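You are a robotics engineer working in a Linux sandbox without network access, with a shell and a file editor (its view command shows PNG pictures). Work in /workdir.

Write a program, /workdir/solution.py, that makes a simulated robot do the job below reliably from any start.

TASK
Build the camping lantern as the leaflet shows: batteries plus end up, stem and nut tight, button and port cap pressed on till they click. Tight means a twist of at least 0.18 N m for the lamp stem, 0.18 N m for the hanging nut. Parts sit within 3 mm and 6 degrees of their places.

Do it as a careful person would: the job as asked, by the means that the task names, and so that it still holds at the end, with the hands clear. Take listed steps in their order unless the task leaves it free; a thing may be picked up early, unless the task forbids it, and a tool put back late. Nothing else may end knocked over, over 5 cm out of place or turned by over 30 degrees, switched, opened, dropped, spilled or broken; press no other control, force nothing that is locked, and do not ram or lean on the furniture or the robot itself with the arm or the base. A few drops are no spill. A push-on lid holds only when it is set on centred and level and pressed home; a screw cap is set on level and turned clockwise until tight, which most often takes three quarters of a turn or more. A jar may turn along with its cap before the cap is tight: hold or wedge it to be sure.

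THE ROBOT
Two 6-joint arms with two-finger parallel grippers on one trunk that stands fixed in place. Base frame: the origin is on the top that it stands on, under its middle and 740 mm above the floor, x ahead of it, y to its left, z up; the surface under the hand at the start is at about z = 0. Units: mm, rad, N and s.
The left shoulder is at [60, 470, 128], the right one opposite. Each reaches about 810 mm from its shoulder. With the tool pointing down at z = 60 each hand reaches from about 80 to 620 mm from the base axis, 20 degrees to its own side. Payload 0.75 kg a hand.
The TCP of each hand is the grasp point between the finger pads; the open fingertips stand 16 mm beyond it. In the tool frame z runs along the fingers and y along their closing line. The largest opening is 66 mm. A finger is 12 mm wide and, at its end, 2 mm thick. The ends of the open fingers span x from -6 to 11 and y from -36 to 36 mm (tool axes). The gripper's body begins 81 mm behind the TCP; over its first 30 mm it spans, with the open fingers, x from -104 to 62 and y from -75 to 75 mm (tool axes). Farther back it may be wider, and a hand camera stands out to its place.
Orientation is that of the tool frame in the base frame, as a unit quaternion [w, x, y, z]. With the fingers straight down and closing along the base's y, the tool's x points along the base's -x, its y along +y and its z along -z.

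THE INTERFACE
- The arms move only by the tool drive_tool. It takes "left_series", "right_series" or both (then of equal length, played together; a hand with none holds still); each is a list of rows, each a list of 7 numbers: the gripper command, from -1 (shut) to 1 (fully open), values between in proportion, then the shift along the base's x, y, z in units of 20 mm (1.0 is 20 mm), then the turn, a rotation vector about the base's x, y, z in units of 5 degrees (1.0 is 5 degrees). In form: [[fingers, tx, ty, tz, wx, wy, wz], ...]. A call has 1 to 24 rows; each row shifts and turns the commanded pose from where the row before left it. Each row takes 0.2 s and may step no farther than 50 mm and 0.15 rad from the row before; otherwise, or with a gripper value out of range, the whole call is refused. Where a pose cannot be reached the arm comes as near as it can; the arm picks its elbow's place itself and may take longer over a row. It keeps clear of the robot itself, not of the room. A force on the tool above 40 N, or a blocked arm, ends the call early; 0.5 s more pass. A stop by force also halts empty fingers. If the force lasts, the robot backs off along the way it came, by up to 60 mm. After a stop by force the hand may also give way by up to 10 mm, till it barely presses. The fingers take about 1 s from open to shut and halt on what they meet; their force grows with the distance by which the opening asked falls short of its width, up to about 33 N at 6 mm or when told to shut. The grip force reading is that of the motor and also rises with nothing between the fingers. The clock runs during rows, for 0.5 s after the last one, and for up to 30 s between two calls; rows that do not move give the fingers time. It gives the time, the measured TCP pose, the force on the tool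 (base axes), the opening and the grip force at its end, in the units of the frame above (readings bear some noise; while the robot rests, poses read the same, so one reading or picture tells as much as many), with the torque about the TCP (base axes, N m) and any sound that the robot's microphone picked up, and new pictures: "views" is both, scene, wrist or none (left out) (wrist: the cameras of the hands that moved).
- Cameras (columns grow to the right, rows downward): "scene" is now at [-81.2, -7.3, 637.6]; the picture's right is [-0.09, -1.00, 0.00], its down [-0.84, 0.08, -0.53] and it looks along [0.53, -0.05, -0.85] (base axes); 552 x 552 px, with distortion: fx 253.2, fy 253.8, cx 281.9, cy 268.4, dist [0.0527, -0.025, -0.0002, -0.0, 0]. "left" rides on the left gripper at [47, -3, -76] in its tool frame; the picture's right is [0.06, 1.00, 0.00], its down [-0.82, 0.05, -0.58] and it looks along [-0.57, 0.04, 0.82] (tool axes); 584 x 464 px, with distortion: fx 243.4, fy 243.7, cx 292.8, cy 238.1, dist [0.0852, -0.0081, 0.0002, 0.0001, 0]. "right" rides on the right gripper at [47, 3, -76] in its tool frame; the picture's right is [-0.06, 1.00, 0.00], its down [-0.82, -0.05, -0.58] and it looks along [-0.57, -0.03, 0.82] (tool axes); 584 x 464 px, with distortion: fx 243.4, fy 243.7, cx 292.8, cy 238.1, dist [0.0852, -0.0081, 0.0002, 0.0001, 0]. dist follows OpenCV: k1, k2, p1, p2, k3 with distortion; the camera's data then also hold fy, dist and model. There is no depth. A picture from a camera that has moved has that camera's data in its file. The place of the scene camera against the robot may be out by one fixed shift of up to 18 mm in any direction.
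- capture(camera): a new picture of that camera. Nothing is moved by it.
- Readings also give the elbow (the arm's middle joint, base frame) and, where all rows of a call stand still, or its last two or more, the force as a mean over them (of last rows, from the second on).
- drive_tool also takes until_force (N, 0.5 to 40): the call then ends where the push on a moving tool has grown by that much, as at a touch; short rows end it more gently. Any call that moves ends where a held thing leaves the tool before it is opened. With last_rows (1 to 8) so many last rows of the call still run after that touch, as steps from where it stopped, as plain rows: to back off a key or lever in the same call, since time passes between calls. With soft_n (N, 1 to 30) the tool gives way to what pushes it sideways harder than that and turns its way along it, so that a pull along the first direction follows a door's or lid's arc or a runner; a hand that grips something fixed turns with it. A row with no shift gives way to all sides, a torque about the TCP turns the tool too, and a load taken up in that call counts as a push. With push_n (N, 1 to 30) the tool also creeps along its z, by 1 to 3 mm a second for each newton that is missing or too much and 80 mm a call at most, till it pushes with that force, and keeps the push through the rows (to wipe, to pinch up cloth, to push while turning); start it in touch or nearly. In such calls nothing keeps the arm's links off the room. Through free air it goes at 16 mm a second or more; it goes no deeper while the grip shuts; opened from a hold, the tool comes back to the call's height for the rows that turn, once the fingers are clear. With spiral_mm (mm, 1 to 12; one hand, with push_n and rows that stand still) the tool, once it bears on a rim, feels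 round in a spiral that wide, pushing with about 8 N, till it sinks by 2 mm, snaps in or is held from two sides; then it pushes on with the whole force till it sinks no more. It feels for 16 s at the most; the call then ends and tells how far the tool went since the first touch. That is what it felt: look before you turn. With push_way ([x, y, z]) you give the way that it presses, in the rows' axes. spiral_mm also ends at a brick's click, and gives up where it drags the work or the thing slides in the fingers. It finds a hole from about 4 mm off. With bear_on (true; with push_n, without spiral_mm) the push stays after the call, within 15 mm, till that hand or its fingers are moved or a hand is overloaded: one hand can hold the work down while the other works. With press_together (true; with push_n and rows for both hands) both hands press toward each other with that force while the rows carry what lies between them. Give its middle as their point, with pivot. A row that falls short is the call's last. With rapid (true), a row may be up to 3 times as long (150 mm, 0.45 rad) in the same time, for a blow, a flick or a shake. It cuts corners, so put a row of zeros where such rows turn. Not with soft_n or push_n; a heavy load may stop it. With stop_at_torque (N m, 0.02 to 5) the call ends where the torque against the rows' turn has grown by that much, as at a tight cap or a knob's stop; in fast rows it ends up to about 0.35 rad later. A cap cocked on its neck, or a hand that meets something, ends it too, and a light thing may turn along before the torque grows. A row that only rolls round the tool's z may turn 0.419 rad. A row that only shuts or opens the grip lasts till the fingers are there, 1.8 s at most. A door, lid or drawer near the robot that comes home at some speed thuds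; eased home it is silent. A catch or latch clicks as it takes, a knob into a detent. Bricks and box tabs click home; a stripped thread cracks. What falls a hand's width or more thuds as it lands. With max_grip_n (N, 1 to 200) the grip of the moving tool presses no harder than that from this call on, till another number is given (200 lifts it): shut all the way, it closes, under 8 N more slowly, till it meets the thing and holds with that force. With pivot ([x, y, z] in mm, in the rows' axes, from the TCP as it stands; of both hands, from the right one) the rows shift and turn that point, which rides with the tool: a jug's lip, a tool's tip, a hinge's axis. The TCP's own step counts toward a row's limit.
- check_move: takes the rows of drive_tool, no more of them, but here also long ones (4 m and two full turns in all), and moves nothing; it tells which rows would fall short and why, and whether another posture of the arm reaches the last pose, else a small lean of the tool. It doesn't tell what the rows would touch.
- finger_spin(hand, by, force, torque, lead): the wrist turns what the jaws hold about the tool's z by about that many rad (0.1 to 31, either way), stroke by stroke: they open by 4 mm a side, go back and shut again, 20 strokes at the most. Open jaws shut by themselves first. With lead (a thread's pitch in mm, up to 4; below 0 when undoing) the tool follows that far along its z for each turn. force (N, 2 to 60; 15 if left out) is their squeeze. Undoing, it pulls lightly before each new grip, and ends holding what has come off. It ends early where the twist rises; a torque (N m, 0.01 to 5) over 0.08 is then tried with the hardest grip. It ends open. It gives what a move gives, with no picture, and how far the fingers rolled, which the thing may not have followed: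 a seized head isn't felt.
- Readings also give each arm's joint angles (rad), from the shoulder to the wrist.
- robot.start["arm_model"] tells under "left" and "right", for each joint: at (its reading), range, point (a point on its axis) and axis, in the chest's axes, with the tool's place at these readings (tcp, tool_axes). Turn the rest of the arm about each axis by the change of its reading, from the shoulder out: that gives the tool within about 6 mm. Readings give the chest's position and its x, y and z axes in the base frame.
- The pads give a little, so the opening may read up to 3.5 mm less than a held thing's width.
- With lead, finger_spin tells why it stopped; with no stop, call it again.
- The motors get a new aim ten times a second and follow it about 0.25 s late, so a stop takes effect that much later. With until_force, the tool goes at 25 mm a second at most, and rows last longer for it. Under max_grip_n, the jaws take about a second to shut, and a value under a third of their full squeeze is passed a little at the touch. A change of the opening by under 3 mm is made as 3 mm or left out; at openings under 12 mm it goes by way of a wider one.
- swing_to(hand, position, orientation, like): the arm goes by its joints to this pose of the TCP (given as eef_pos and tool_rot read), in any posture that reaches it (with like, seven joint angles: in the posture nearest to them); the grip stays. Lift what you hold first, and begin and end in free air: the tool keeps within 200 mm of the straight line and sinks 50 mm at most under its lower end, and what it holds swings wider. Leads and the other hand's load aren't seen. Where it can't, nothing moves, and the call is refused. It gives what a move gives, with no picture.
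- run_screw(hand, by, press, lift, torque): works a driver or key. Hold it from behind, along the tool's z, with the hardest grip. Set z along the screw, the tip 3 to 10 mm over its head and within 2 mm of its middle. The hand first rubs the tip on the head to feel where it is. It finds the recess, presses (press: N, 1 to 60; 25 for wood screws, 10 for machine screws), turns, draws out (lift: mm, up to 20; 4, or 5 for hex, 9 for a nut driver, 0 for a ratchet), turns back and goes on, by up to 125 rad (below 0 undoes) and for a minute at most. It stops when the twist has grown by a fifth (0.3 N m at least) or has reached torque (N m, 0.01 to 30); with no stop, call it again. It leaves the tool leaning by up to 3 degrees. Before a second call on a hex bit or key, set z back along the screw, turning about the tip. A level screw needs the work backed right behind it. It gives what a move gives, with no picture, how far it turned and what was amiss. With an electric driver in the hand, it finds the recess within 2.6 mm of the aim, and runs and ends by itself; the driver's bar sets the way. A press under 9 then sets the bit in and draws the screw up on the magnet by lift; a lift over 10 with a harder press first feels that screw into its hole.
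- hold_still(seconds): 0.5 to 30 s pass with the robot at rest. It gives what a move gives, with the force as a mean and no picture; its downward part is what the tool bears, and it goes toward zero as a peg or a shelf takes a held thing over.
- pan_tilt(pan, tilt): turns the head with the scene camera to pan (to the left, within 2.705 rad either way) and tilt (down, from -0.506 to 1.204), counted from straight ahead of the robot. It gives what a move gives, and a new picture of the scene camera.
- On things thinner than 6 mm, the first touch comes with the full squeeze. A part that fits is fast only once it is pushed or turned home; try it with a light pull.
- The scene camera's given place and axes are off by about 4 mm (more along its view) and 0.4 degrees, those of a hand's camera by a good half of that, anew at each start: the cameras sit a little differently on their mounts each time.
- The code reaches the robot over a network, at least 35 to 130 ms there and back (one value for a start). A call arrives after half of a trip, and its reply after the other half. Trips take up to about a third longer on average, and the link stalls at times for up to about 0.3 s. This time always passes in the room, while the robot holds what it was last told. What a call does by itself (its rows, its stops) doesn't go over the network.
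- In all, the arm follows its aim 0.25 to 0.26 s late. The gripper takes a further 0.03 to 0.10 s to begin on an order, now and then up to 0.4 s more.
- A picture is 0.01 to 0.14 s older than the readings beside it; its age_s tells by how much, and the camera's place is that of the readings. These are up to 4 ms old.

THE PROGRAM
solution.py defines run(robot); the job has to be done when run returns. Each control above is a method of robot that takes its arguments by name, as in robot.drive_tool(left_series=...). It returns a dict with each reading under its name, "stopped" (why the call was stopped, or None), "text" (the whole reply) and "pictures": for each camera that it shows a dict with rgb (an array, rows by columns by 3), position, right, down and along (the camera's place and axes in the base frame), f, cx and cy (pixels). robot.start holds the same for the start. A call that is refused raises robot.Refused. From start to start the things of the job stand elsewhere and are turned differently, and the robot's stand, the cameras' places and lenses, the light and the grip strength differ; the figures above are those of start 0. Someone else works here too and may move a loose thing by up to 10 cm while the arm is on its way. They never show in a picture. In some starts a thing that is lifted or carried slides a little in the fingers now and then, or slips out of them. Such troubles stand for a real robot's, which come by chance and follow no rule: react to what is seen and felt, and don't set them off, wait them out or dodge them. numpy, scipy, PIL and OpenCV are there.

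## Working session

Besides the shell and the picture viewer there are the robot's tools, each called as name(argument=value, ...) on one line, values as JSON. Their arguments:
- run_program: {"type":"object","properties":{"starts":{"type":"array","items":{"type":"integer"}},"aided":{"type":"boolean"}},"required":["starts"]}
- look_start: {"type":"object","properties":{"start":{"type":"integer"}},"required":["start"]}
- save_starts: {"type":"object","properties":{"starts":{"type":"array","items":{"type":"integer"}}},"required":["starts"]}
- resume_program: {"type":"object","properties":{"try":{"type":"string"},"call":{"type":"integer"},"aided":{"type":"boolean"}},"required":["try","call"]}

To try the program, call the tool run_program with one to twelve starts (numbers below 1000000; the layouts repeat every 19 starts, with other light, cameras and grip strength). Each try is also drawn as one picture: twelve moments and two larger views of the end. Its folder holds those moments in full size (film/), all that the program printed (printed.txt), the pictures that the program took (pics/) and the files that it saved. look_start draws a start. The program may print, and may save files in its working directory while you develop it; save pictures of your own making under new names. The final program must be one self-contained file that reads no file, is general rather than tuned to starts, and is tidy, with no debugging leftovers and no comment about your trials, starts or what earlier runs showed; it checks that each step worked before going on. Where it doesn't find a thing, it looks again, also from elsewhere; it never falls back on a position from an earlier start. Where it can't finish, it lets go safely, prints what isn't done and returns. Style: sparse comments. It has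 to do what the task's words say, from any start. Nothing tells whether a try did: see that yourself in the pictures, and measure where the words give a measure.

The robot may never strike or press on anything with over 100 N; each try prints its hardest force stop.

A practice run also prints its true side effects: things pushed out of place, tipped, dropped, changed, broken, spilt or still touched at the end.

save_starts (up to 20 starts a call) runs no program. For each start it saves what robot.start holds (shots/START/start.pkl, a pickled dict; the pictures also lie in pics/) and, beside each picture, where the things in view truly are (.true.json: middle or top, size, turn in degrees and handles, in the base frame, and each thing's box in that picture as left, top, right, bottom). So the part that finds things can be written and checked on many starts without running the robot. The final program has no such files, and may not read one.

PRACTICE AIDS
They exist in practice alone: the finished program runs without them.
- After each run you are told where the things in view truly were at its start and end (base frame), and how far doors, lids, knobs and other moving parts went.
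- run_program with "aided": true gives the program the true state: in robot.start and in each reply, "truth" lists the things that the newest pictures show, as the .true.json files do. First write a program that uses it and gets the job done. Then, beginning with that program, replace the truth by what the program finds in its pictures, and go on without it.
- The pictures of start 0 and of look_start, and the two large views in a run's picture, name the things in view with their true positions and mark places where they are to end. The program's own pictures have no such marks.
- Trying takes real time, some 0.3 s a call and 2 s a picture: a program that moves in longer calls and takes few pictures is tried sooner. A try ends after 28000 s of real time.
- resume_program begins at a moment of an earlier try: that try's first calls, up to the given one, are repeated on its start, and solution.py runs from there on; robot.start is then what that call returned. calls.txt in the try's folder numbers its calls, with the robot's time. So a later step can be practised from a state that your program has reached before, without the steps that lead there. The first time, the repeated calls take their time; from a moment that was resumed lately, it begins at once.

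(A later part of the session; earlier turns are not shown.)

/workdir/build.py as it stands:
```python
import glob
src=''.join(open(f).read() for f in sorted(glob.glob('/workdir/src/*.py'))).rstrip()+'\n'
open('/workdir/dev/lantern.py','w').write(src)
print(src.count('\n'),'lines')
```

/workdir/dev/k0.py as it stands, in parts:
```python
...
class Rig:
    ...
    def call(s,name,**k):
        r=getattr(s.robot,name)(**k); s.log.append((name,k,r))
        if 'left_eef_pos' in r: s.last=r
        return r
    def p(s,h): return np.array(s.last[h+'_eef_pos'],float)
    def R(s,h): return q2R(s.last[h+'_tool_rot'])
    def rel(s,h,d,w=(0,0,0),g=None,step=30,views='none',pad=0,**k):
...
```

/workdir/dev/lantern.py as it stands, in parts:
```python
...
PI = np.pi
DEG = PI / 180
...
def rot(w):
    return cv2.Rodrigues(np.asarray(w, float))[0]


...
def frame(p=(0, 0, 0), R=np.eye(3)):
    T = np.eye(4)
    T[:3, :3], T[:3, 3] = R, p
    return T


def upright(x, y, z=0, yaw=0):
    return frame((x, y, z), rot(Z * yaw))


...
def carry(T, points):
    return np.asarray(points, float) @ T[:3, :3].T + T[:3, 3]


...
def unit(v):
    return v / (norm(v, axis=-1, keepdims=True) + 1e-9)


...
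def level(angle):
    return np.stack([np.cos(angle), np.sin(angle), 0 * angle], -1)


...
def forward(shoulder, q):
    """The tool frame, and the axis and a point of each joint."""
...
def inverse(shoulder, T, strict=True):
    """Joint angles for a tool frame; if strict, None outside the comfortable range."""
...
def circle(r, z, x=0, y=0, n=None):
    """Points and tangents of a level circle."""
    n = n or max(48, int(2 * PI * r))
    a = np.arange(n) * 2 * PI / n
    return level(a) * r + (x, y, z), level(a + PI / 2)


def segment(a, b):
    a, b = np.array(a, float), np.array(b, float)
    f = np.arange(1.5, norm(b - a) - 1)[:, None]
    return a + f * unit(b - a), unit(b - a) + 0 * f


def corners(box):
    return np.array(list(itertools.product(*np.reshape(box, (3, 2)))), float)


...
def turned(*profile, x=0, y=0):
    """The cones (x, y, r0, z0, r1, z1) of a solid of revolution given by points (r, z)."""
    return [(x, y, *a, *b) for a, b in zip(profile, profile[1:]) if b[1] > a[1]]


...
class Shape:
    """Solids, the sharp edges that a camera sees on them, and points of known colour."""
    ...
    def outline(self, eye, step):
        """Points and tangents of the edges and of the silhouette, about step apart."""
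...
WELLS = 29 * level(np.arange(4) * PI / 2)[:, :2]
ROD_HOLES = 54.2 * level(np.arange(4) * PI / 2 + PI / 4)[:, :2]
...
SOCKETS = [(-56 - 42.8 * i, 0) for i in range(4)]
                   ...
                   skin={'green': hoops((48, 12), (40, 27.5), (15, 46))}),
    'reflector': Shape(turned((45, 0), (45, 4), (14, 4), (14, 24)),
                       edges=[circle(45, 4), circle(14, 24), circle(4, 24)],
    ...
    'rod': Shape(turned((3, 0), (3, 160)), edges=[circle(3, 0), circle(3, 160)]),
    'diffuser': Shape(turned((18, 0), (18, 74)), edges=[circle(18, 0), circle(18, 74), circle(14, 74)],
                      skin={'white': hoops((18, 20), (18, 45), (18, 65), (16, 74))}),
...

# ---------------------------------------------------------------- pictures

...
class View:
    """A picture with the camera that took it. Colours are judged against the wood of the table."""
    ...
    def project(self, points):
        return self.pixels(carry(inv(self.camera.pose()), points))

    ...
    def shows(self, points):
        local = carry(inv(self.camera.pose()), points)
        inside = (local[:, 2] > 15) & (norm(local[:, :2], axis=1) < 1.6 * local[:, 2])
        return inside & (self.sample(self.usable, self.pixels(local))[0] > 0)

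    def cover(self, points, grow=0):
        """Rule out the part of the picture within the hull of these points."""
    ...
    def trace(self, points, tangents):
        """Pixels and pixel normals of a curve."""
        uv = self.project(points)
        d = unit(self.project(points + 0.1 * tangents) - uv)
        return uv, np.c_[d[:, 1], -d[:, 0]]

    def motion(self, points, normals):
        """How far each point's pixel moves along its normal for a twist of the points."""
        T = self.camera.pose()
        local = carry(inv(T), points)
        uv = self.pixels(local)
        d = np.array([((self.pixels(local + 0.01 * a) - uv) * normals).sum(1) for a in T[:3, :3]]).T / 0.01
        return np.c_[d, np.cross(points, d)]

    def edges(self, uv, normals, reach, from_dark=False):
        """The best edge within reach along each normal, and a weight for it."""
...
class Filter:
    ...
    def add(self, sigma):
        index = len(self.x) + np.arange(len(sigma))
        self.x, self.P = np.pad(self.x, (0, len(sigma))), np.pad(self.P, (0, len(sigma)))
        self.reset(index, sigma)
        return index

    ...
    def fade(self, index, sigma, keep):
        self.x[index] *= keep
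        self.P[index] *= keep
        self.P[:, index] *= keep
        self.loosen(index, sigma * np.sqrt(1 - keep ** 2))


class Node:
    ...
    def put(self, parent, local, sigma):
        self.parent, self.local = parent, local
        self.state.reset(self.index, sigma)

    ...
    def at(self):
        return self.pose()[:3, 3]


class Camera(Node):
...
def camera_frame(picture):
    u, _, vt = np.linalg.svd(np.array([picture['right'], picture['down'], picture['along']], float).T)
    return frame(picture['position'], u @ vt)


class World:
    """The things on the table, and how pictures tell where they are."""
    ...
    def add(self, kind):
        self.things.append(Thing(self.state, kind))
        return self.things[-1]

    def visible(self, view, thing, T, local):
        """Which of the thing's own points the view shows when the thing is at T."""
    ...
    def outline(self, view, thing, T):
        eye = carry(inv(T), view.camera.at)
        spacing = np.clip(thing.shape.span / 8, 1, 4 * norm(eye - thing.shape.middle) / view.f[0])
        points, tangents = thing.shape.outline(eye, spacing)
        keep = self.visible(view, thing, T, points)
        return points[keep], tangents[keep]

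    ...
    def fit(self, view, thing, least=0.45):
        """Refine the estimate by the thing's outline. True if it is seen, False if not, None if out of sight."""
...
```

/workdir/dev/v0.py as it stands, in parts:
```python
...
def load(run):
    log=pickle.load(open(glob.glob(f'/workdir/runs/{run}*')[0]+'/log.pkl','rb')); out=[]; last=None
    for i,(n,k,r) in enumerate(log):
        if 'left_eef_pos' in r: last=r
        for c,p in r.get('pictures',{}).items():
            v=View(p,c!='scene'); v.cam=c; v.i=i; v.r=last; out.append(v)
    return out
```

```bash
cd /workdir/src; cat > e_arm.py <<'E'
# ---------------------------------------------------------------- arms

SLACK = np.array([0.15, 0.25, 0.25, 0.25, 0.3, 0.25]) * DEG
FINGER_EDGES = [((-4.08, 0.8, 8.24), (-23.22, 6.12, -44.62)), ((7.6, 0.07, 15.94), (2.22, -0.02, 15.76)),
                ((16.87, 20.51, -25.96), (9.66, 4.68, 10.17))]
FINGER_HULL = np.array([(-4, 0.8, 8), (2, 0, 16), (7.6, 0, 16), (9.7, 4.7, 10), (-32, 8, -68), (-32, 40, -68),
                        (22, 31, -50), (22, 8, -58)])
MIRROR = np.array([1, -1, 1])


class Limb(Node):
    """Where an arm's tool truly is: the read joint angles plus lasting and passing errors."""

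    def __init__(self, state, name, start):
        self.state, self.name, self.q = state, name, None
        self.shoulder = np.array([60, 470 if name == 'left' else -470, 128.0])
        self.offset, self.slack = state.add(np.full(6, 2 * DEG)), state.add(SLACK)
        self.read(start)
        lens = inv(self.reading) @ camera_frame(start['pictures'][name])
        self.camera = Camera(state, self, lens, np.array([2.5, 2.5, 2.5, 0.3 * DEG, 0.3 * DEG, 0.3 * DEG]))

    def read(self, reply):
        w, x, y, z = reply[self.name + '_tool_rot']
        self.reading = frame(reply[self.name + '_eef_pos'], Rotation.from_quat([x, y, z, w]).as_matrix())
        q = inverse(self.shoulder, self.reading, strict=False)
        if self.q is not None:
            self.state.fade(self.slack, SLACK, np.exp(-norm(q - self.q) / 2))
        self.q, self.width = q, reply[self.name + '_width']

    @property
    def error(self):
        return self.state.x[self.offset] + self.state.x[self.slack]

    def pose(self):
        return forward(self.shoulder, self.q + self.error)[0]

    def gain(self):
        _, axes, points = forward(self.shoulder, self.q + self.error)
        G = np.zeros((6, len(self.state.x)))
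        G[:, self.offset] = G[:, self.slack] = np.hstack([np.cross(points, axes), axes]).T
        return G

    def mask_fingers(self, view):
        finger = FINGER_HULL + Y * self.width / 2
        for points in (finger, finger * MIRROR):
            view.cover(carry(self.pose(), points), 3)

    def fit_fingers(self, view):
        """Find how the camera sits on the hand from the edges of the open fingers."""
        p, t = (np.vstack(v)[::2] for v in zip(*[segment(a, b) for a, b in FINGER_EDGES]))
        p = p + Y * self.width / 2
        points = carry(self.pose(), np.vstack([p, p * MIRROR]))
        tangents = np.vstack([t, -t * MIRROR]) @ self.pose()[:3, :3].T
        state, start = self.state, self.state.x.copy()
        G = self.gain() - self.camera.gain()
        S = G @ state.P @ G.T
        for reach in (20, 16, 12, 9, 6, 4, 3, 3):
            uv, normals = view.trace(points, tangents)
            target, weight = view.edges(uv, -normals, reach, from_dark=True)
            miss, J = ((target - uv) * normals).sum(1), view.motion(points, normals)
            Jw = J.T * weight * view.shows(points) / (1 + (miss / (0.25 * reach)) ** 2)
            blend = inv(np.eye(6) + Jw @ J @ S)
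            state.x = start + state.P @ G.T @ blend @ Jw @ (miss + J @ G @ (state.x - start))
        good = np.mean((weight * (abs(miss) < 1))[view.shows(points)]) > 0.6
        if good:
            state.P = state.P - state.P @ G.T @ blend @ Jw @ J @ G @ state.P
        else:
            state.x = start
        return good


E
cat > /workdir/dev/dbg.py <<'E'
import sys,glob,pickle,json
from lantern import *
np.set_printoptions(suppress=True,linewidth=220,precision=2)
def loadlog(run): return pickle.load(open(glob.glob(f'/workdir/runs/{run}*')[0]+'/log.pkl','rb'))
def overlay(world,view,z=2,things=None,flip=True,mask=True):
    im=np.clip(view.rgb[...,::-1],0,255).astype(np.uint8).copy()
    if mask: im[view.usable==0]=(im[view.usable==0]*.7+(50,0,0)).astype(np.uint8)
    im=cv2.resize(im,None,fx=z,fy=z,interpolation=cv2.INTER_CUBIC)
    for t in (things or world.things):
        if t.known:
            p,_=world.outline(view,t,t.pose())
            for u in view.project(carry(t.pose(),p)): cv2.circle(im,tuple(np.round(((u+.5)*z-.5)*8).astype(int)),6,(255,0,255),-1,cv2.LINE_AA,3)
    return np.ascontiguousarray(im[::-1,::-1]) if flip else im
def tile(ims,cols,f='/workdir/v/z.png'):
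    h=max(i.shape[0] for i in ims); w=max(i.shape[1] for i in ims)
    ims=[cv2.copyMakeBorder(i,0,h-i.shape[0],0,w-i.shape[1],0) for i in ims]
    while len(ims)%cols: ims.append(ims[0]*0)
    cv2.imwrite(f,np.vstack([np.hstack(ims[i:i+cols]) for i in range(0,len(ims),cols)]))
def zoom(world,view,t,size=440,pad=1.15,dots=True):
    uv=view.project(carry(t.pose(),t.shape.cloud)); c=(uv.max(0)+uv.min(0))/2; h=(uv.max(0)-uv.min(0)).max()/2*pad+3; z=size/2/h
    s=1 if view.camera.parent is None else -1
    M=np.array([[s*z,0,size/2-s*z*c[0]],[0,s*z,size/2-s*z*c[1]]])
    im=cv2.warpAffine((255*(np.clip(view.rgb[...,::-1],0,255)/255)**.8).astype(np.uint8),M,(size,size),flags=cv2.INTER_CUBIC)
    if dots:
        p,_=world.outline(view,t,t.pose())
        for u in view.project(carry(t.pose(),p))@M[:,:2].T+M[:,2]: cv2.circle(im,tuple(np.round(u*8).astype(int)),8,(255,0,255),-1,cv2.LINE_AA,3)
    return im
E
cat > /tmp/r4.py <<'E'
import sys; sys.path.insert(0,'/workdir/dev')
from dbg import *; import time
log=loadlog('004'); w=World(); st=log[0][2]
arms={h:Limb(w.state,h,st) for h in('left','right')}
b=np.array([278,-26,0])+rot(Z*-82*DEG)@[0,20,0]
T=[('base',b[0],b[1],-82),('cover',446,74,0),('hood',575,-440,0),('battery',230,55,0),('battery',482,-76,0),('battery',442,200,0),('battery',331,96,0),('seal',345,-464,0),('diffuser',142,130,0),('reflector',309,-289,0),('rack',372,292,5),('globe',455,-290,0),('button',195,-410,0),('cap',215,-240,0),('nut',385,-195,0)]
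for k,x,y,a in T:
    t=w.add(k); s=15 if k in('button','cap','nut') else .5
    t.put(None,upright(x,y,0,a*DEG),np.array([s,s,0,0,0,.03*(k in('base','rack'))])); t.known=True
nut=w.things[-1]; nut.put(None,upright(385,-195,17.5,-90*DEG)@frame(R=rot(-Y*PI/2))@frame((0,0,-13)),np.array([0,10,10,.3,.05,0]))
rack=w.things[10]
t=w.add('stem'); t.put(rack,upright(0,0,8),np.array([1,1,0,0,0,0])); t.known=True
for x,y in SOCKETS: t=w.add('rod'); t.put(rack,upright(x,y,8),np.array([1,1,0,.01,.01,0])); t.known=True
for h,a in arms.items(): print(a.fit_fingers(View(st['pictures'][h],a.camera)),w.state.x[a.camera.index])
shots=[]
for i,(n,k,r) in enumerate(log):
    if 'left_eef_pos' in r:
        for a in arms.values(): a.read(r)
    if i<3: continue
    for c,p in r.get('pictures',{}).items():
        if c=='scene': continue
        t0=time.time(); a=arms[c]; v=View(p,a.camera); a.mask_fingers(v); o=[]; seen=[]
        for t in w.things:
            if norm(t.at-a.camera.at)>420: continue
            ok=w.fit(v,t)
            if ok is not None: o.append(f"{'' if ok else '!'}{t.kind[:4]}:{t.support:.2f},{t.colour:.1f},{t.surprise:.0f}")
            if ok: seen.append(t)
        print(i,c[0],'%.1fs'%(time.time()-t0),np.degrees(w.state.x[a.slack]),' '.join(o))
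        shots.append((i,c,v,a.q.copy(),a.width,w.state.x.copy(),seen))
for a in arms.values(): print(np.degrees(w.state.x[a.offset]))
for t in w.things: print(t.kind,t.at.round(1),end='; ')
pickle.dump((w,arms,shots),open('/tmp/r4.pkl','wb'))
E
cd /workdir; python build.py; python /tmp/r4.py
```

```text
629 lines
True [ 2.8   1.3   0.35 -0.    0.01  0.  ]
True [ 1.62  1.25 -5.65 -0.   -0.    0.  ]
3 r 0.1s [-0.    0.01 -0.02  0.    0.04  0.03] base:0.87,0.8,3 cove:0.83,0.9,1 batt:0.84,0.5,0 batt:0.87,0.8,0 batt:0.84,0.9,0 !nut:0.39,0.5,2
4 r 0.1s [ 0.02 -0.01 -0.02  0.03  0.05 -0.04] base:0.83,0.8,1 cove:0.80,1.0,2 batt:0.82,0.8,1 batt:0.91,0.8,1 batt:0.89,0.8,0
5 r 0.1s [-0.04  0.01  0.02  0.11  0.08  0.22] base:0.82,0.9,3 cove:0.76,1.0,7 batt:0.88,0.6,0 batt:0.82,0.7,0 diff:0.81,0.6,1 cap:0.61,1.0,2
6 r 0.1s [ 0.02 -0.01  0.03 -0.11  0.01 -0.47] base:0.94,1.0,3 cove:0.86,0.9,4 !refl:0.44,1.0,2 glob:0.45,1.0,1 cap:0.59,1.0,0 nut:0.62,0.8,3
7 r 0.1s [ 0.02 -0.02  0.07 -0.06  0.01 -0.12] base:0.92,0.8,1 batt:0.74,0.8,2 !refl:0.39,1.0,5 glob:0.50,1.0,0 nut:0.47,0.7,0
8 r 0.1s [-0.2   0.05  0.    0.03  0.04  0.13] base:0.90,0.9,7 cove:0.86,0.9,0 batt:0.85,0.8,1 batt:0.97,0.7,1 !refl:0.14,1.0,1 !glob:0.19,1.0,0 nut:0.49,0.8,1
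9 r 0.1s [-0.03  0.1   0.11  0.04 -0.21  0.11] base:0.84,1.0,2 cove:0.89,0.9,2 batt:0.59,0.7,1 batt:0.91,0.9,0 !nut:0.38,0.8,2
10 r 0.1s [ 0.07  0.01  0.05  0.07 -0.09 -0.14] base:0.87,0.9,0 cove:0.86,1.0,3 batt:0.96,0.6,0 batt:0.75,0.8,4 batt:0.90,0.6,1
11 r 0.1s [-0.01  0.05 -0.    0.14  0.02 -0.19] base:0.87,0.9,1 cove:0.81,0.9,3 batt:0.96,0.7,0 !batt:0.39,0.7,0 batt:0.92,0.7,0 !cap:0.39,0.9,5
12 r 0.1s [-0.02 -0.21  0.33 -0.31 -0.24 -0.35] base:0.89,1.0,6 cove:0.80,0.9,8 batt:0.92,0.8,0 !refl:0.30,0.8,0 glob:0.47,0.6,0 cap:0.80,0.9,0 nut:0.59,0.8,0
13 r 0.1s [-0.3   0.03 -0.12  0.16 -0.1  -0.05] base:0.78,0.9,13 batt:0.70,0.8,1 batt:0.99,0.8,0 !glob:0.21,1.0,0 !nut:0.31,0.8,1
14 r 0.1s [-0.33  0.04 -0.08  0.13 -0.12 -0.11] base:0.73,0.8,1 batt:0.76,0.8,1 !batt:0.43,0.7,0 !batt:0.41,0.9,0 !glob:0.34,1.0,0 !nut:0.37,0.9,0
15 r 0.1s [ 0.05 -0.03  0.11 -0.27 -0.12 -0.13] base:0.86,0.8,6 cove:0.63,0.5,0 batt:0.73,0.8,0 !refl:0.24,1.0,1
16 r 0.1s [-0.04 -0.07  0.04  0.15  0.1   0.08] base:0.84,0.9,7 cove:0.84,0.9,2 batt:0.90,0.7,0 batt:0.77,0.8,0 !nut:0.15,0.7,0
19 r 0.1s [ 0.16 -0.05  0.06 -0.43  0.03 -0.02] hood:0.91,0.9,1 seal:0.64,1.0,3 refl:0.59,0.7,12 !glob:0.29,0.9,3
22 r 0.1s [-0.23  0.42  0.17 -0.13 -0.33  0.21] refl:0.59,1.0,12 !glob:0.14,0.3,0 !nut:0.24,1.0,3
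25 r 0.1s [ 0.24 -0.07 -0.48  0.22  0.76 -0.06] hood:0.90,0.9,7 seal:0.91,0.9,13
28 r 0.1s [ 0.23  0.21 -0.09  0.1  -0.01  0.01] hood:0.86,0.6,2 seal:0.58,1.0,3
31 r 0.1s [ 0.15 -0.24 -0.17 -0.04  0.21 -0.03] hood:0.79,1.0,3 !glob:0.39,0.3,8 !nut:0.43,0.8,21
34 r 0.1s [ 0.07 -0.07  0.02 -0.45  0.21 -0.41] hood:0.91,0.9,1 batt:0.98,0.7,7 glob:0.47,0.7,3 !nut:0.31,0.5,0
37 r 0.1s [ 0.3  -0.12 -0.05 -0.2   0.08 -0.43] hood:0.83,1.0,3 !batt:0.79,0.4,0 refl:0.46,1.0,4 !glob:0.31,0.9,0 !nut:0.36,0.3,0
40 r 0.0s [ 0.21 -0.16 -0.23  0.18 -0.09 -0.09] hood:0.86,1.0,4
43 r 0.1s [ 0.07  0.08 -0.05  0.13 -0.35  0.11] hood:0.91,0.9,2
46 r 0.1s [-0.06  0.03 -0.08  0.01  0.08 -0.02] hood:0.94,0.7,0 seal:0.84,1.0,1 !refl:0.32,0.9,1 !glob:0.29,0.5,0 butt:0.56,1.0,0
49 r 0.1s [ 0.06  0.1   0.14  0.15  0.13 -0.05] seal:0.89,0.9,2 !refl:0.32,0.8,1 !glob:0.47,0.3,2 !butt:0.44,1.0,1
52 r 0.1s [-0.09 -0.24  0.29  0.19 -0.18  0.06] base:0.65,0.8,1 batt:0.98,0.7,2 refl:0.54,1.0,14 !cap:0.39,1.0,7 !nut:0.24,0.6,1
55 r 0.1s [-0.26 -0.27 -0.07  0.38  0.33  0.4 ] base:0.67,0.7,9 batt:0.65,0.5,2 !refl:0.19,0.8,30 !cap:0.44,1.0,1 !nut:0.42,0.6,3
58 r 0.1s [ 0.02 -0.14 -0.01  0.27  0.29  0.16] base:0.76,1.0,1 cove:0.90,0.9,1 batt:0.77,0.8,0 !glob:0.28,0.6,12 !nut:0.21,0.7,3
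61 r 0.1s [ 0.02  0.13  0.07  0.2  -0.08  0.1 ] refl:0.88,1.0,1 !glob:0.36,1.0,4 !nut:0.27,0.7,1
64 r 0.1s [-0.02  0.19 -0.42  0.08  0.46 -0.1 ] base:0.84,0.9,3 cove:0.84,0.7,1 batt:0.77,0.4,1 batt:0.79,0.5,0 !refl:0.37,1.0,21 glob:0.52,1.0,7 !cap:0.07,1.0,0 !nut:0.21,0.5,0
69 l 0.1s [-0.01 -0.01  0.    0.03 -0.02 -0.03] !base:0.40,0.8,1 cove:0.84,1.0,2 batt:0.80,0.8,1
72 l 0.1s [-0.11 -0.08 -0.03  0.04  0.04 -0.01] base:0.75,0.4,1 cove:0.73,1.0,7 batt:0.75,0.8,0 !batt:0.16,1.0,0
75 l 0.1s [-0.01  0.14 -0.06  0.05 -0.28  0.04] base:0.78,0.8,3 cove:0.79,1.0,2 batt:0.68,0.8,0 batt:0.58,0.8,1 batt:0.70,0.7,2
78 l 0.1s [-0.17 -0.02 -0.05  0.42 -0.27  0.42] !base:0.33,0.8,1 cove:0.85,0.8,4 batt:0.81,0.9,14 batt:0.85,0.8,0 batt:0.58,0.9,1
81 l 0.1s [ 0.08  0.17 -0.42 -0.33  0.02 -0.14] base:0.78,1.0,6 batt:0.70,0.7,1 diff:0.90,0.6,5
84 l 0.1s [ 0.06 -0.04 -0.35  0.02 -0.54  0.07] base:0.57,0.7,5 !batt:0.40,0.7,1 !batt:0.15,0.6,0 diff:0.70,0.7,14
87 l 0.1s [ 0.05 -0.12 -0.07  0.05  0.29 -0.17] cove:0.89,0.8,1 batt:0.91,0.6,2 batt:0.86,0.7,2 !rack:0.24,1.0,3 stem:0.85,0.7,0 rod:0.71,1.0,0
90 l 0.1s [ 0.04 -0.34  0.28  0.17  0.15 -0.33] cove:0.85,0.6,1 batt:0.71,0.8,0 batt:0.91,0.8,0 rack:0.57,0.9,15 stem:0.49,0.7,2 rod:0.82,1.0,2 rod:0.84,1.0,0
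93 l 0.1s [-0.   -0.43 -0.01  0.05  0.41 -0.42] batt:0.86,0.8,0 diff:0.69,0.8,1 rack:0.60,0.7,10 stem:0.68,0.8,0 rod:0.85,1.0,1 rod:0.81,1.0,0 rod:0.84,1.0,0 rod:0.74,1.0,1
96 l 0.1s [-0.03  0.08 -0.09 -0.26  0.01  0.04] batt:0.91,0.7,2 !rack:0.41,0.9,6 stem:0.87,0.6,0 rod:0.54,1.0,1 rod:0.75,1.0,1 rod:0.78,1.0,2 rod:0.79,1.0,2
[-1.4  -0.51  0.26  2.31 -1.61 -1.77]
[-0.4   0.71 -1.15  0.18  1.95  1.93]
base [297.7 -23.2   0. ]; cover [446.2  74.3   0. ]; hood [ 574.6 -440.9    0. ]; battery [229.8  55.3   0. ]; battery [481.6 -76.1   0. ]; battery [442.5 199.9   0. ]; battery [330.8  96.3   0. ]; seal [ 343.9 -464.     0. ]; diffuser [141.8 130.3   0. ]; reflector [ 309.6 -289.5    0. ]; rack [373.  293.2   0. ]; globe [ 454.3 -290.5    0. ]; button [ 191.3 -406.4    0. ]; cap [ 202.3 -222.4    0. ]; nut [ 381.9 -225.2   17.5]; stem [372.5 291.7   8. ]; rod [317.1 287.9   8. ]; rod [274.7 284.3   8. ]; rod [232.2 280.4   8. ]; rod [189.5 276.9   8. ]; 
```

```bash
cd /workdir; ls src dev; cat > /tmp/z.py <<'E'
import sys; sys.path.insert(0,'/workdir/dev')
from dbg import *
w,arms,shots=pickle.load(open('/tmp/r4.pkl','rb')); S={s[0]:s for s in shots}
ims=[]
for i,k in [(19,'reflector'),(22,'reflector'),(31,'globe'),(34,'globe'),(19,'globe'),(49,'button'),(55,'cap'),(61,'nut'),(34,'nut'),(90,'stem'),(93,'rack'),(96,'rack')]:
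    _,c,v,q,wd,x,seen=S[i]; arms[c].q=q; w.state.x=x
    ims.append(zoom(w,v,[t for t in w.things if t.kind==k][0]))
tile(ims,4)
E
python /tmp/z.py
```

```text
dev:
__pycache__
ba004.pkl
dbg.py
geo0.py
k0.py
lantern.py
sheet.py
v0.py

src:
a_geom.py
b_shapes.py
c_vision.py
d_world.py
e_arm.py
```

View /workdir/v/z.png

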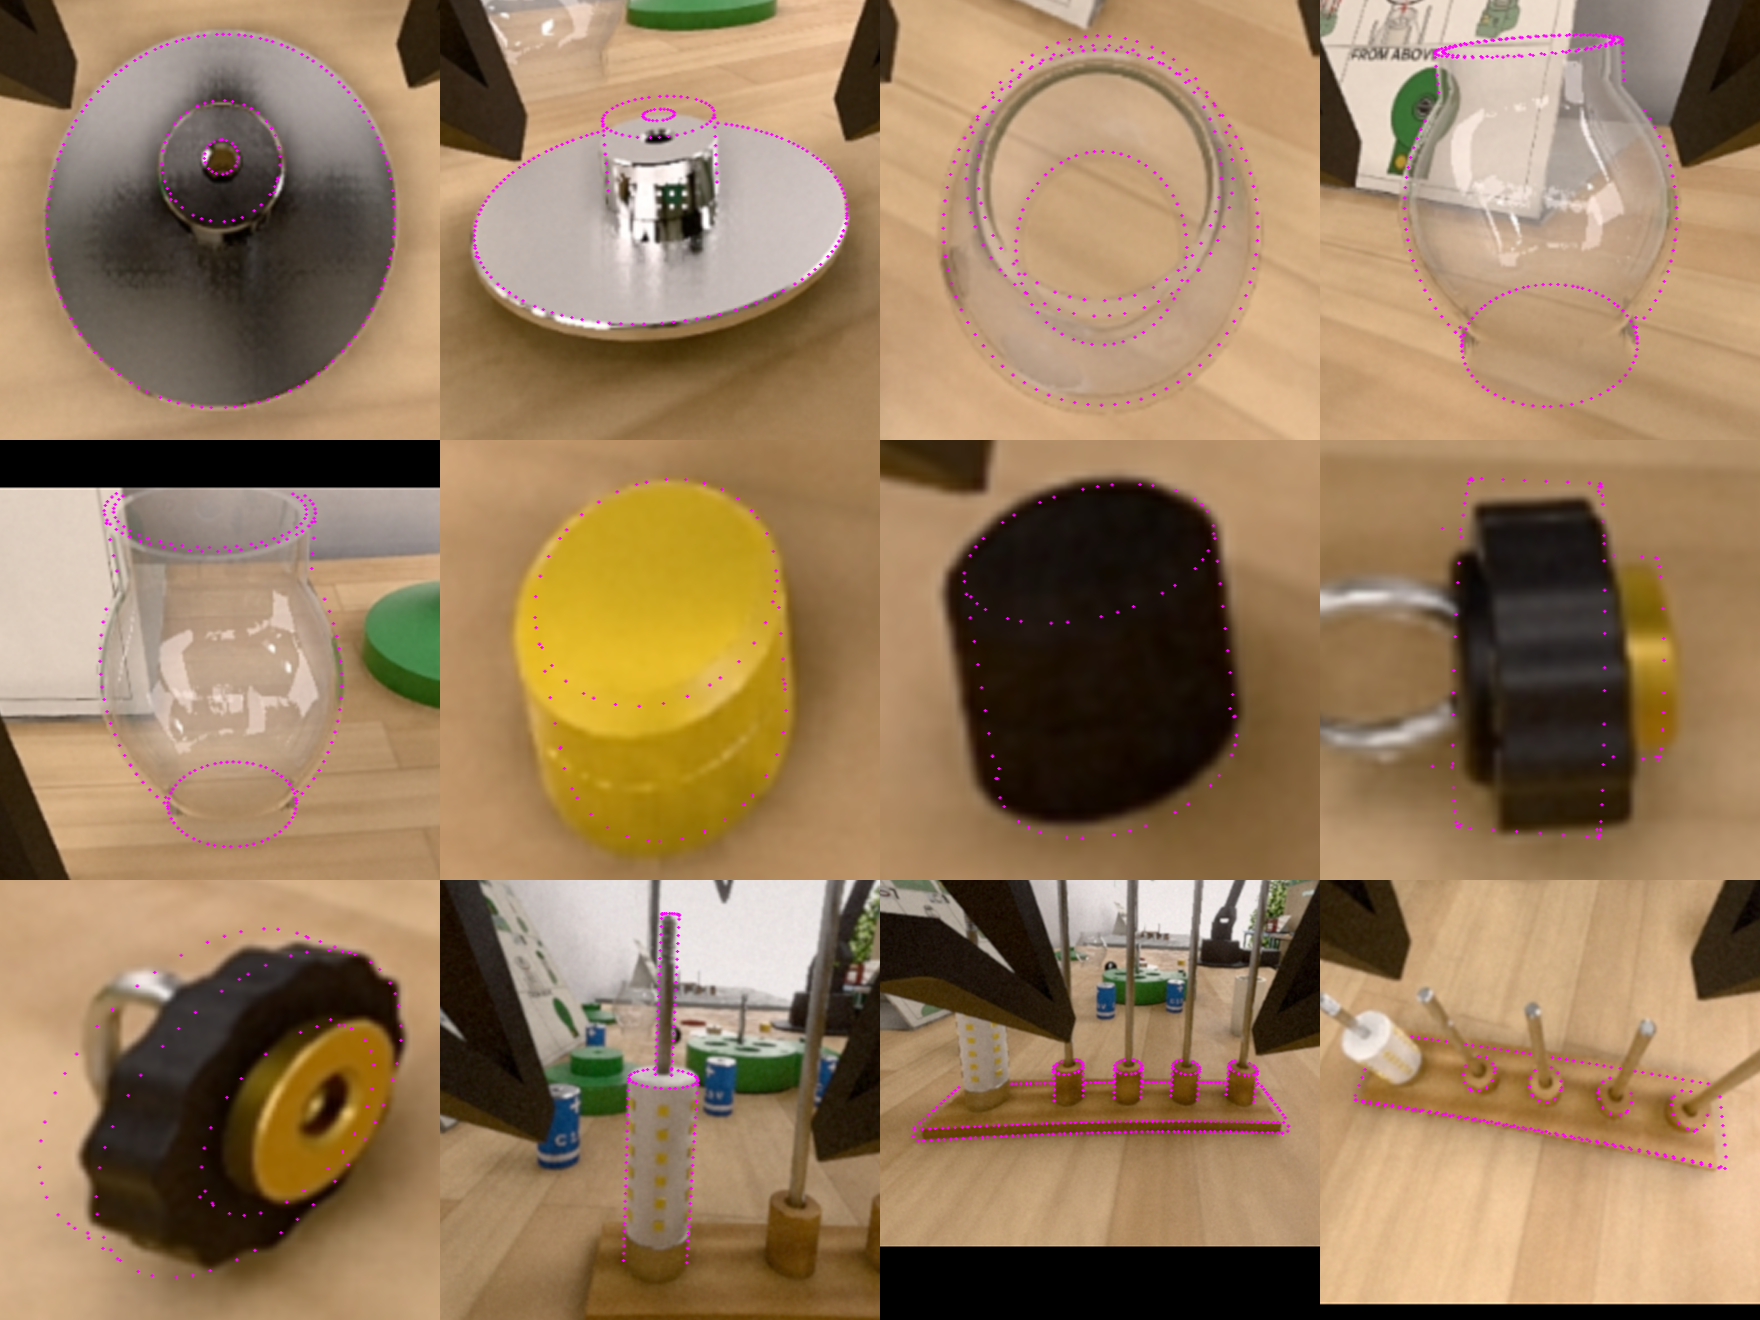

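```bash
cd /workdir; cat > dev/ba.py <<'E'
"""joint fit of shape numbers, thing poses and per-view joint errors on recorded views"""
from dbg import *
import lantern
def bundle(w,arms,shots,g,make,reaches=(6,5,4,4,3,3,2.5,2,2),maxd=330,gsig=2.):
    g0=dict(g); keys=list(g); n=len(w.state.x); x=shots[-1][5].copy(); P0=w.P0; x0=np.zeros(n)
    sl=[]
    for i,c,v,q,wd,xs,seen in shots:
        a=arms[c]; sl.append(xs[a.slack]+xs[a.offset]-x[a.offset])
    sl=np.array(sl); N=n+len(keys)+6*len(shots)
    for L in reaches:
        B=make(g); Bs=[make({**g,k:g[k]+1e-4}) for k in keys]
        dep={kind:[j for j in range(len(keys)) if not(np.array_equal(Bs[j][kind].edge,B[kind].edge) and np.array_equal(Bs[j][kind].cones,B[kind].cones) and Bs[j][kind].belly==B[kind].belly)] for kind in B}
        for t in w.things: t.shape=B.get(t.kind,t.shape)
        H=np.zeros((N,N)); b=np.zeros(N); tot={}
        for vi,(i,c,v,q,wd,xs,seen) in enumerate(shots):
            a=arms[c]; a.q=q; w.state.x=x.copy(); w.state.x[a.slack]=sl[vi]
            for t in w.things:
                if not t.known or norm(t.at-a.camera.at)>maxd: continue
                T=t.pose(); eye=carry(inv(T),a.camera.at); sp=np.clip(t.shape.span/8,1,4*norm(eye-t.shape.middle)/v.f[0])
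                p,tg=t.shape.outline(eye,sp); k=w.visible(v,t,T,p)
                if k.sum()<10: continue
                W=carry(T,p[k]); uv,nn=v.trace(W,tg[k]@T[:3,:3].T); m,wt=v.edges(uv,nn,L); r=((m-uv)*nn).sum(1); ww=wt/(1+(r/(L*.3))**2)
                tot.setdefault(t.kind,[]).append(wt*(abs(r)<.7))
                Jm=v.motion(W,nn); Jx=Jm@(t.gain()-a.camera.gain()); J=np.zeros((len(r),N)); J[:,:n]=Jx; J[:,a.slack]=0; J[:,n+len(keys)+6*vi:][:,:6]=Jx[:,a.slack]
                for j in dep.get(t.kind,[]):
                    p2=Bs[j][t.kind].outline(eye,sp)[0]
                    if len(p2)==len(p): J[:,n+j]=(((p2-p)[k]@T[:3,:3].T)*Jm[:,:3]).sum(1)/1e-4
                I=np.flatnonzero(abs(J).max(0)>0); J=J[:,I]; H[np.ix_(I,I)]+=J.T@(J*ww[:,None]); b[I]+=J.T@(ww*r)
        pr=np.r_[1/np.maximum(np.diag(P0),1e-14),np.full(len(keys),1/gsig**2),np.tile(1/(SLACK*1.5)**2,len(shots))]
        cur=np.r_[x-w.x0,[g[k]-g0[k] for k in keys],sl.ravel()]
        d=np.linalg.solve(H+np.diag(pr),b-pr*cur)*1.3
        x=x+d[:n]*(np.diag(P0)>0); sl=sl+d[n+len(keys):].reshape(-1,6)
        for j,k in enumerate(keys): g[k]+=d[n+j]
    C=np.sqrt(np.diag(inv(H+np.diag(pr))))
    print({k:round(float(np.concatenate(v).mean()),2) for k,v in tot.items()})
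    print(', '.join(f'{k}={g[k]:.1f}({C[n+j]:.1f})' for j,k in enumerate(keys)))
    out=[]
    for vi,s in enumerate(shots):
        xs=x.copy(); xs[arms[s[1]].slack]=sl[vi]; out.append((*s[:5],xs,C[n+len(keys)+6*vi:][:6]))
    return out
E
cat > /tmp/ba2.py <<'E'
exec(open('/tmp/r4.py').read().replace("shots=[]","shots=[]; w.P0=w.state.P.copy(); w.x0=w.state.x.copy()").replace("print(i,c[0]","0 and print(i,c[0]").split("for a in arms.values(): print")[0])
from ba import *
g=dict(bR=63.6,bH=40,bz=2,cw=37,cL=103,wr=13.4,wR=29,hr=3.3,hR=54.2,pr=4,hz1=14,hz2=26,hb=22,hh=4.5,hR0=64,cR=48,cz=27.5,cb=25,ch=5,cH=46,hH=40,
 dR=45,dz0=5,dz1=8,db=15,dh=4,dH=24,k0=-205,k1=27,kw=22,kz=8,kr=10,kh=35,sr=12.5,sz=79,st=3,sH=137,rr=3,tr=18,ti=14,tH=74,br=13,bzz=49,so=30,si=25.2,sh=8,yr=12.5,yz=18,pr2=9,pz=14,
 nb=9,n1=5,nR=16,n2=17,n3=20,nt=11,gt=28,gi=25.5,gH=100,gb=28,gR=43.5,gz=50,gh=48,gz1=10,gz2=86)
def make(g):
    a=type('A',(),g); S={}
    rim,tg=circle(a.bR,a.bH,n=400); free=(abs(level(np.arange(400)*2*PI/400)[:,0])>.6)|(rim[:,1]>0)
    con=[(-a.cw,-53),(-a.cw,-a.cL),(a.cw,-a.cL),(a.cw,-53)]
    def seg(p,q,n=50):
        p,q=np.array(p,float),np.array(q,float); f=np.linspace(.04,.96,n)[:,None]; return p+f*(q-p),unit(q-p)+0*f
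    C=lambda r,z,x=0,y=0,r0=None: circle(r,z,x,y,n=max(48,int(round(r)*6.28)))
    e=[(rim[free],tg[free]),(rim[free]-Z*(a.bH-a.bz),tg[free])]+[seg((*p,z),(*q,z)) for p,q in zip(con,con[1:]) for z in(a.bz,a.bH)]
    e+=[C(a.wr,a.bH,*(p/29*a.wR)) for p in WELLS]+[C(a.hr,a.bH,*(p/54.2*a.hR)) for p in ROD_HOLES]
    S['base']=Shape(turned((a.bR,a.bz),(a.bR,a.bH))+turned((a.pr,a.bH),(a.pr,100)),[(-a.cw,a.cw,-a.cL,-50,a.bz,a.bH)],e)
    S['hood']=Shape(turned((a.hR0,0),(a.hR0,a.hz1),(a.hb,a.hz2),(a.hb,a.hH)),edges=[C(a.hR0,0),C(a.hR0,a.hz1),C(a.hb,a.hH),C(a.hh,a.hH)])
    S['cover']=Shape(turned((a.cR,0),(a.cR,a.cz),(a.cb,a.cz),(a.cb,a.cH)),edges=[C(a.cR,0),C(a.cR,a.cz),C(a.cb,a.cH),C(a.ch,a.cH),C(a.cb,a.cz)])
    S['reflector']=Shape(turned((a.dR,a.dz0),(a.dR,a.dz1),(a.db,a.dz1),(a.db,a.dH)),edges=[C(a.dR,a.dz0),C(a.dR,a.dz1),C(a.db,a.dH),C(a.dh,a.dH),C(a.db,a.dz1)])
    bx=(a.k0,a.k1,-a.kw,a.kw,0,a.kz)
    S['rack']=Shape(sum([turned((a.kr,8),(a.kr,a.kh),x=x) for x,_ in SOCKETS],[]),[bx],[seg(p,q,int(round(norm(p-q)/8)*8)) for p,q in itertools.combinations(corners(bx),2) if (p!=q).sum()==1]+[C(a.kr,a.kh,x) for x,_ in SOCKETS])
    S['stem']=Shape(turned((a.sr,0),(a.sr,a.sz),(a.st,a.sz),(a.st,a.sH)),edges=[C(a.sr,a.sz),C(a.st,a.sH)])
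    S['rod']=Shape(turned((a.rr,0),(a.rr,160)),edges=[C(a.rr,160)])
    S['diffuser']=Shape(turned((a.tr,0),(a.tr,a.tH)),edges=[C(a.tr,0),C(a.tr,a.tH),C(a.ti,a.tH)])
    S['battery']=Shape(turned((a.br,0),(a.br,a.bzz)),edges=[C(a.br,0),C(a.br,a.bzz)])
    S['seal']=Shape(turned((a.so,0),(a.so,a.sh)),edges=[C(a.so,0),C(a.so,a.sh),C(a.si,a.sh)])
    S['button']=Shape(turned((a.yr,0),(a.yr,a.yz)),edges=[C(a.yr,0),C(a.yr,a.yz)])
    S['cap']=Shape(turned((a.pr2,0),(a.pr2,a.pz)),edges=[C(a.pr2,0),C(a.pr2,a.pz)])
    S['nut']=Shape(turned((a.nb,0),(a.nb,a.n1),(a.nR,a.n1),(a.nR,a.n2),(a.nt,a.n2),(a.nt,a.n3)),edges=[C(a.nb,0),C(a.nR,a.n1),C(a.nR,a.n2),C(a.nt,a.n3),C(a.nb,a.n1)])
    S['globe']=Shape(turned((a.gb,0),(a.gb,a.gz1),(43,48),(a.gt,a.gz2),(a.gt,a.gH)),edges=[C(a.gt,a.gH),C(a.gi,a.gH)],belly=(a.gR,a.gz,a.gh))
    return S
w.P0[nut.index[0],nut.index[0]]=4; w.P0[nut.index[4],nut.index[4]]=.01
nut.local=nut.local@frame((0,0,2))
out=bundle(w,arms,shots,g,make,reaches=(8,8,6,6,5,5,4,4,3,3,2.5,2.5,2,2))
print(nut.pose())
pickle.dump((w,arms,out),open('/tmp/r4.pkl','wb'))
for s in out: print(s[0],s[1][0],s[3],np.degrees(s[5][arms[s[1]].slack]),np.degrees(s[6]).max().round(2))
E
time python /tmp/ba2.py; python /tmp/z.py
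```

```text
True [ 2.8   1.3   0.35 -0.    0.01  0.  ]
True [ 1.62  1.25 -5.65 -0.   -0.    0.  ]
{'base': 0.74, 'cover': 0.71, 'battery': 0.77, 'nut': 0.56, 'cap': 0.75, 'reflector': 0.78, 'seal': 0.8, 'globe': 0.38, 'hood': 0.83, 'button': 0.78, 'diffuser': 0.7, 'rack': 0.72, 'stem': 0.52, 'rod': 0.68}
bR=63.8(0.1), bH=40.2(0.1), bz=0.5(0.1), cw=37.0(0.1), cL=102.9(0.2), wr=13.4(0.0), wR=29.0(0.0), hr=3.3(0.0), hR=54.4(0.1), pr=3.9(0.0), hz1=14.0(0.1), hz2=26.0(2.0), hb=21.9(0.1), hh=4.6(0.2), hR0=64.0(0.1), cR=47.8(0.1), cz=26.9(0.1), cb=24.8(0.1), ch=4.4(0.1), cH=44.8(0.1), hH=40.0(0.1), dR=44.8(0.1), dz0=9.1(0.1), dz1=9.1(0.1), db=14.5(0.1), dh=3.4(0.1), dH=23.2(0.2), k0=-204.4(0.4), k1=25.1(0.2), kw=24.7(0.1), kz=7.6(0.1), kr=9.9(0.1), kh=34.6(0.2), sr=12.5(2.0), sz=79.6(0.3), st=2.7(0.1), sH=135.4(0.3), rr=2.8(0.0), tr=18.0(0.1), ti=13.9(0.1), tH=73.0(0.3), br=13.0(0.0), bzz=47.2(0.1), so=30.3(0.1), si=25.6(0.1), sh=6.5(0.1), yr=12.5(2.0), yz=15.3(0.3), pr2=8.9(0.0), pz=13.5(0.2), nb=9.0(0.1), n1=0.3(0.1), nR=16.4(0.0), n2=12.9(0.1), n3=15.8(0.1), nt=12.1(0.1), gt=27.8(0.1), gi=24.7(0.1), gH=99.7(0.2), gb=28.5(0.3), gR=43.6(0.1), gz=50.8(0.2), gh=42.1(0.5), gz1=10.0(2.0), gz2=86.0(2.0)
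[[  -0.      0.99   -0.13  385.04]
 [   0.      0.13    0.99 -221.2 ]
 [   1.     -0.     -0.     15.99]
 [   0.      0.      0.      1.  ]]
3 r [0.9  0.54 1.09 0.01 1.52 0.04] [ 0.    0.03  0.01 -0.1  -0.15  0.26] 0.17
4 r [ 0.92  0.54  1.08  0.01  1.53 -0.83] [-0.01 -0.03  0.1   0.13 -0.21  0.16] 0.19
5 r [ 0.92  0.53  1.12  0.02  1.52 -1.52] [-0.04 -0.01  0.16  0.23 -0.15  0.63] 0.17
6 r [0.9  0.54 1.06 0.   1.61 1.58] [ 0.07  0.03  0.01 -0.3   0.01 -0.52] 0.17
7 r [ 0.9   0.51  1.16 -0.01  1.5   2.3 ] [ 0.07  0.07 -0.02 -0.2   0.15 -0.01] 0.2
8 r [ 1.17  0.26  1.58 -0.4   1.17  1.3 ] [-0.29  0.12  0.01  0.08  0.04  0.35] 0.13
9 r [0.91 0.04 1.88 0.   0.8  0.03] [ 0.03  0.09  0.13 -0.28 -0.14  0.64] 0.18
10 r [ 0.63  0.21  1.65  0.46  1.12 -1.27] [-0.06  0.    0.25  0.23 -0.3   0.03] 0.22
11 r [ 0.61  0.58  1.08  0.43  1.6  -1.84] [-0.05  0.16 -0.04  0.33 -0.03  0.02] 0.19
12 r [ 1.19  0.65  0.96 -0.41  1.69  1.85] [-0.03 -0.29  0.65 -0.43 -0.51 -0.48] 0.16
13 r [ 1.36  0.24  2.01 -1.01  0.87  1.87] [-0.31  0.11 -0.2   0.59  0.03 -0.28] 0.15
14 r [ 1.38  0.23  2.05 -1.07  0.86  1.94] [-0.31 -0.04  0.12  0.29 -0.2  -0.3 ] 0.15
15 r [ 1.    0.37  1.51 -0.    1.26  0.85] [ 0.2  -0.06  0.24 -0.72 -0.25  0.23] 0.13
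16 r [ 1.    0.4   1.47  0.01  1.28 -0.05] [-0.03 -0.04  0.16  0.01 -0.16  0.26] 0.13
19 r [ 0.6  -0.01  2.15 -0.01  0.98  0.61] [ 0.04 -0.25 -0.06 -0.07  0.33 -0.48] 0.19
22 r [ 1.19  0.01  2.45 -0.95  0.93  2.24] [-0.29 -0.36  0.33 -0.18 -0.11 -0.06] 0.18
25 r [0.02 0.   2.2  0.01 0.93 0.02] [ 0.18 -0.04 -0.42  0.03  0.55 -0.2 ] 0.22
28 r [ 0.03 -0.32  2.8  -0.24  0.04  0.25] [ 0.08  0.69 -0.2  -0.01 -0.13 -0.02] 0.32
31 r [ 0.43  0.29  1.38  0.01  1.46 -0.1 ] [ 0.11  0.2  -0.8  -0.06  0.49 -0.2 ] 0.19
34 r [ 0.34 -0.21  2.52  1.3   0.14 -1.44] [ 0.22  0.23 -0.13 -0.57 -0.12 -0.62] 0.27
37 r [-0.09  0.2   2.    0.92  1.08 -2.02] [ 0.23 -0.13 -0.09  0.07  0.25 -0.02] 0.18
40 r [ 0.07  0.56  1.12 -0.01  1.48  0.06] [ 0.23  0.03 -0.38  0.13 -0.25 -0.02] 0.37
43 r [ 0.1   0.1   2.27 -2.03  0.08  2.1 ] [ 0.22  0.3  -0.17  0.   -0.25  0.05] 0.3
46 r [ 0.35 -0.37  2.59  0.    0.92 -0.  ] [ 0.1   0.09 -0.57  0.04  1.    0.06] 0.23
49 r [ 0.34 -1.03  2.94  0.01  0.7  -0.01] [ 0.06  0.04  0.27  0.21 -0.15  0.01] 0.25
52 r [ 0.96 -0.02  2.24 -0.    0.92  0.26] [-0.11 -0.34  0.14 -0.08  0.12 -0.21] 0.18
55 r [ 1.23 -0.33  2.78 -1.16  0.33  1.59] [-0.32 -0.38  0.34  0.41  0.02  0.38] 0.27
58 r [ 0.71  0.34  1.6   0.01  1.2  -0.34] [ 0.02 -0.15  0.3   0.1  -0.35  0.  ] 0.21
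61 r [ 0.83  0.1   2.02 -0.32  0.74  0.87] [-0.06 -0.19  0.19  0.01 -0.08  0.19] 0.22
64 r [ 0.49  0.32  1.72  0.39  1.14 -1.78] [ 0.05  0.14 -0.38  0.12  0.63  0.21] 0.14
69 l [-0.8   0.78  0.75 -0.    1.61 -0.1 ] [-0.03  0.11  0.38  0.07 -0.05  0.08] 0.26
72 l [-0.84  0.25  1.98  0.46  0.22 -0.57] [ 0.    0.04  0.17 -0.11  0.   -0.18] 0.28
75 l [-0.94  0.46  1.42  0.    1.26 -0.24] [ 0.05  0.27  0.01 -0.17 -0.05  0.24] 0.2
78 l [-0.89  0.11  2.24 -0.98  0.13  1.11] [-0.21  0.08  0.06  0.58 -0.3   0.51] 0.28
81 l [-1.33  0.03  1.86 -0.    1.25 -0.11] [-0.04  0.13 -0.33 -0.28  0.12  0.28] 0.25
84 l [-1.46 -0.31  2.73  1.94  0.18 -2.13] [-0.09  0.17 -0.36 -0.66 -0.27 -0.64] 0.29
87 l [-0.52 -0.02  1.61 -0.    1.54  0.01] [ 0.06 -0.    0.09 -0.04 -0.07  0.  ] 0.27
90 l [ 0.07  0.04  2.17 -0.87  1.18  2.1 ] [ 0.01 -0.35  0.21  0.5  -0.08 -0.14] 0.23
93 l [ 0.25 -0.34  2.52 -0.79  1.3   2.19] [ 0.28 -0.43 -0.06  0.43  0.56 -0.2 ] 0.25
96 l [-0.73 -0.3   1.81  0.01  1.63  0.67] [-0.05 -0.05 -0.16 -0.25  0.07 -0.  ] 0.37
real	0m18.321s
user	0m16.946s
sys	0m1.729s
```

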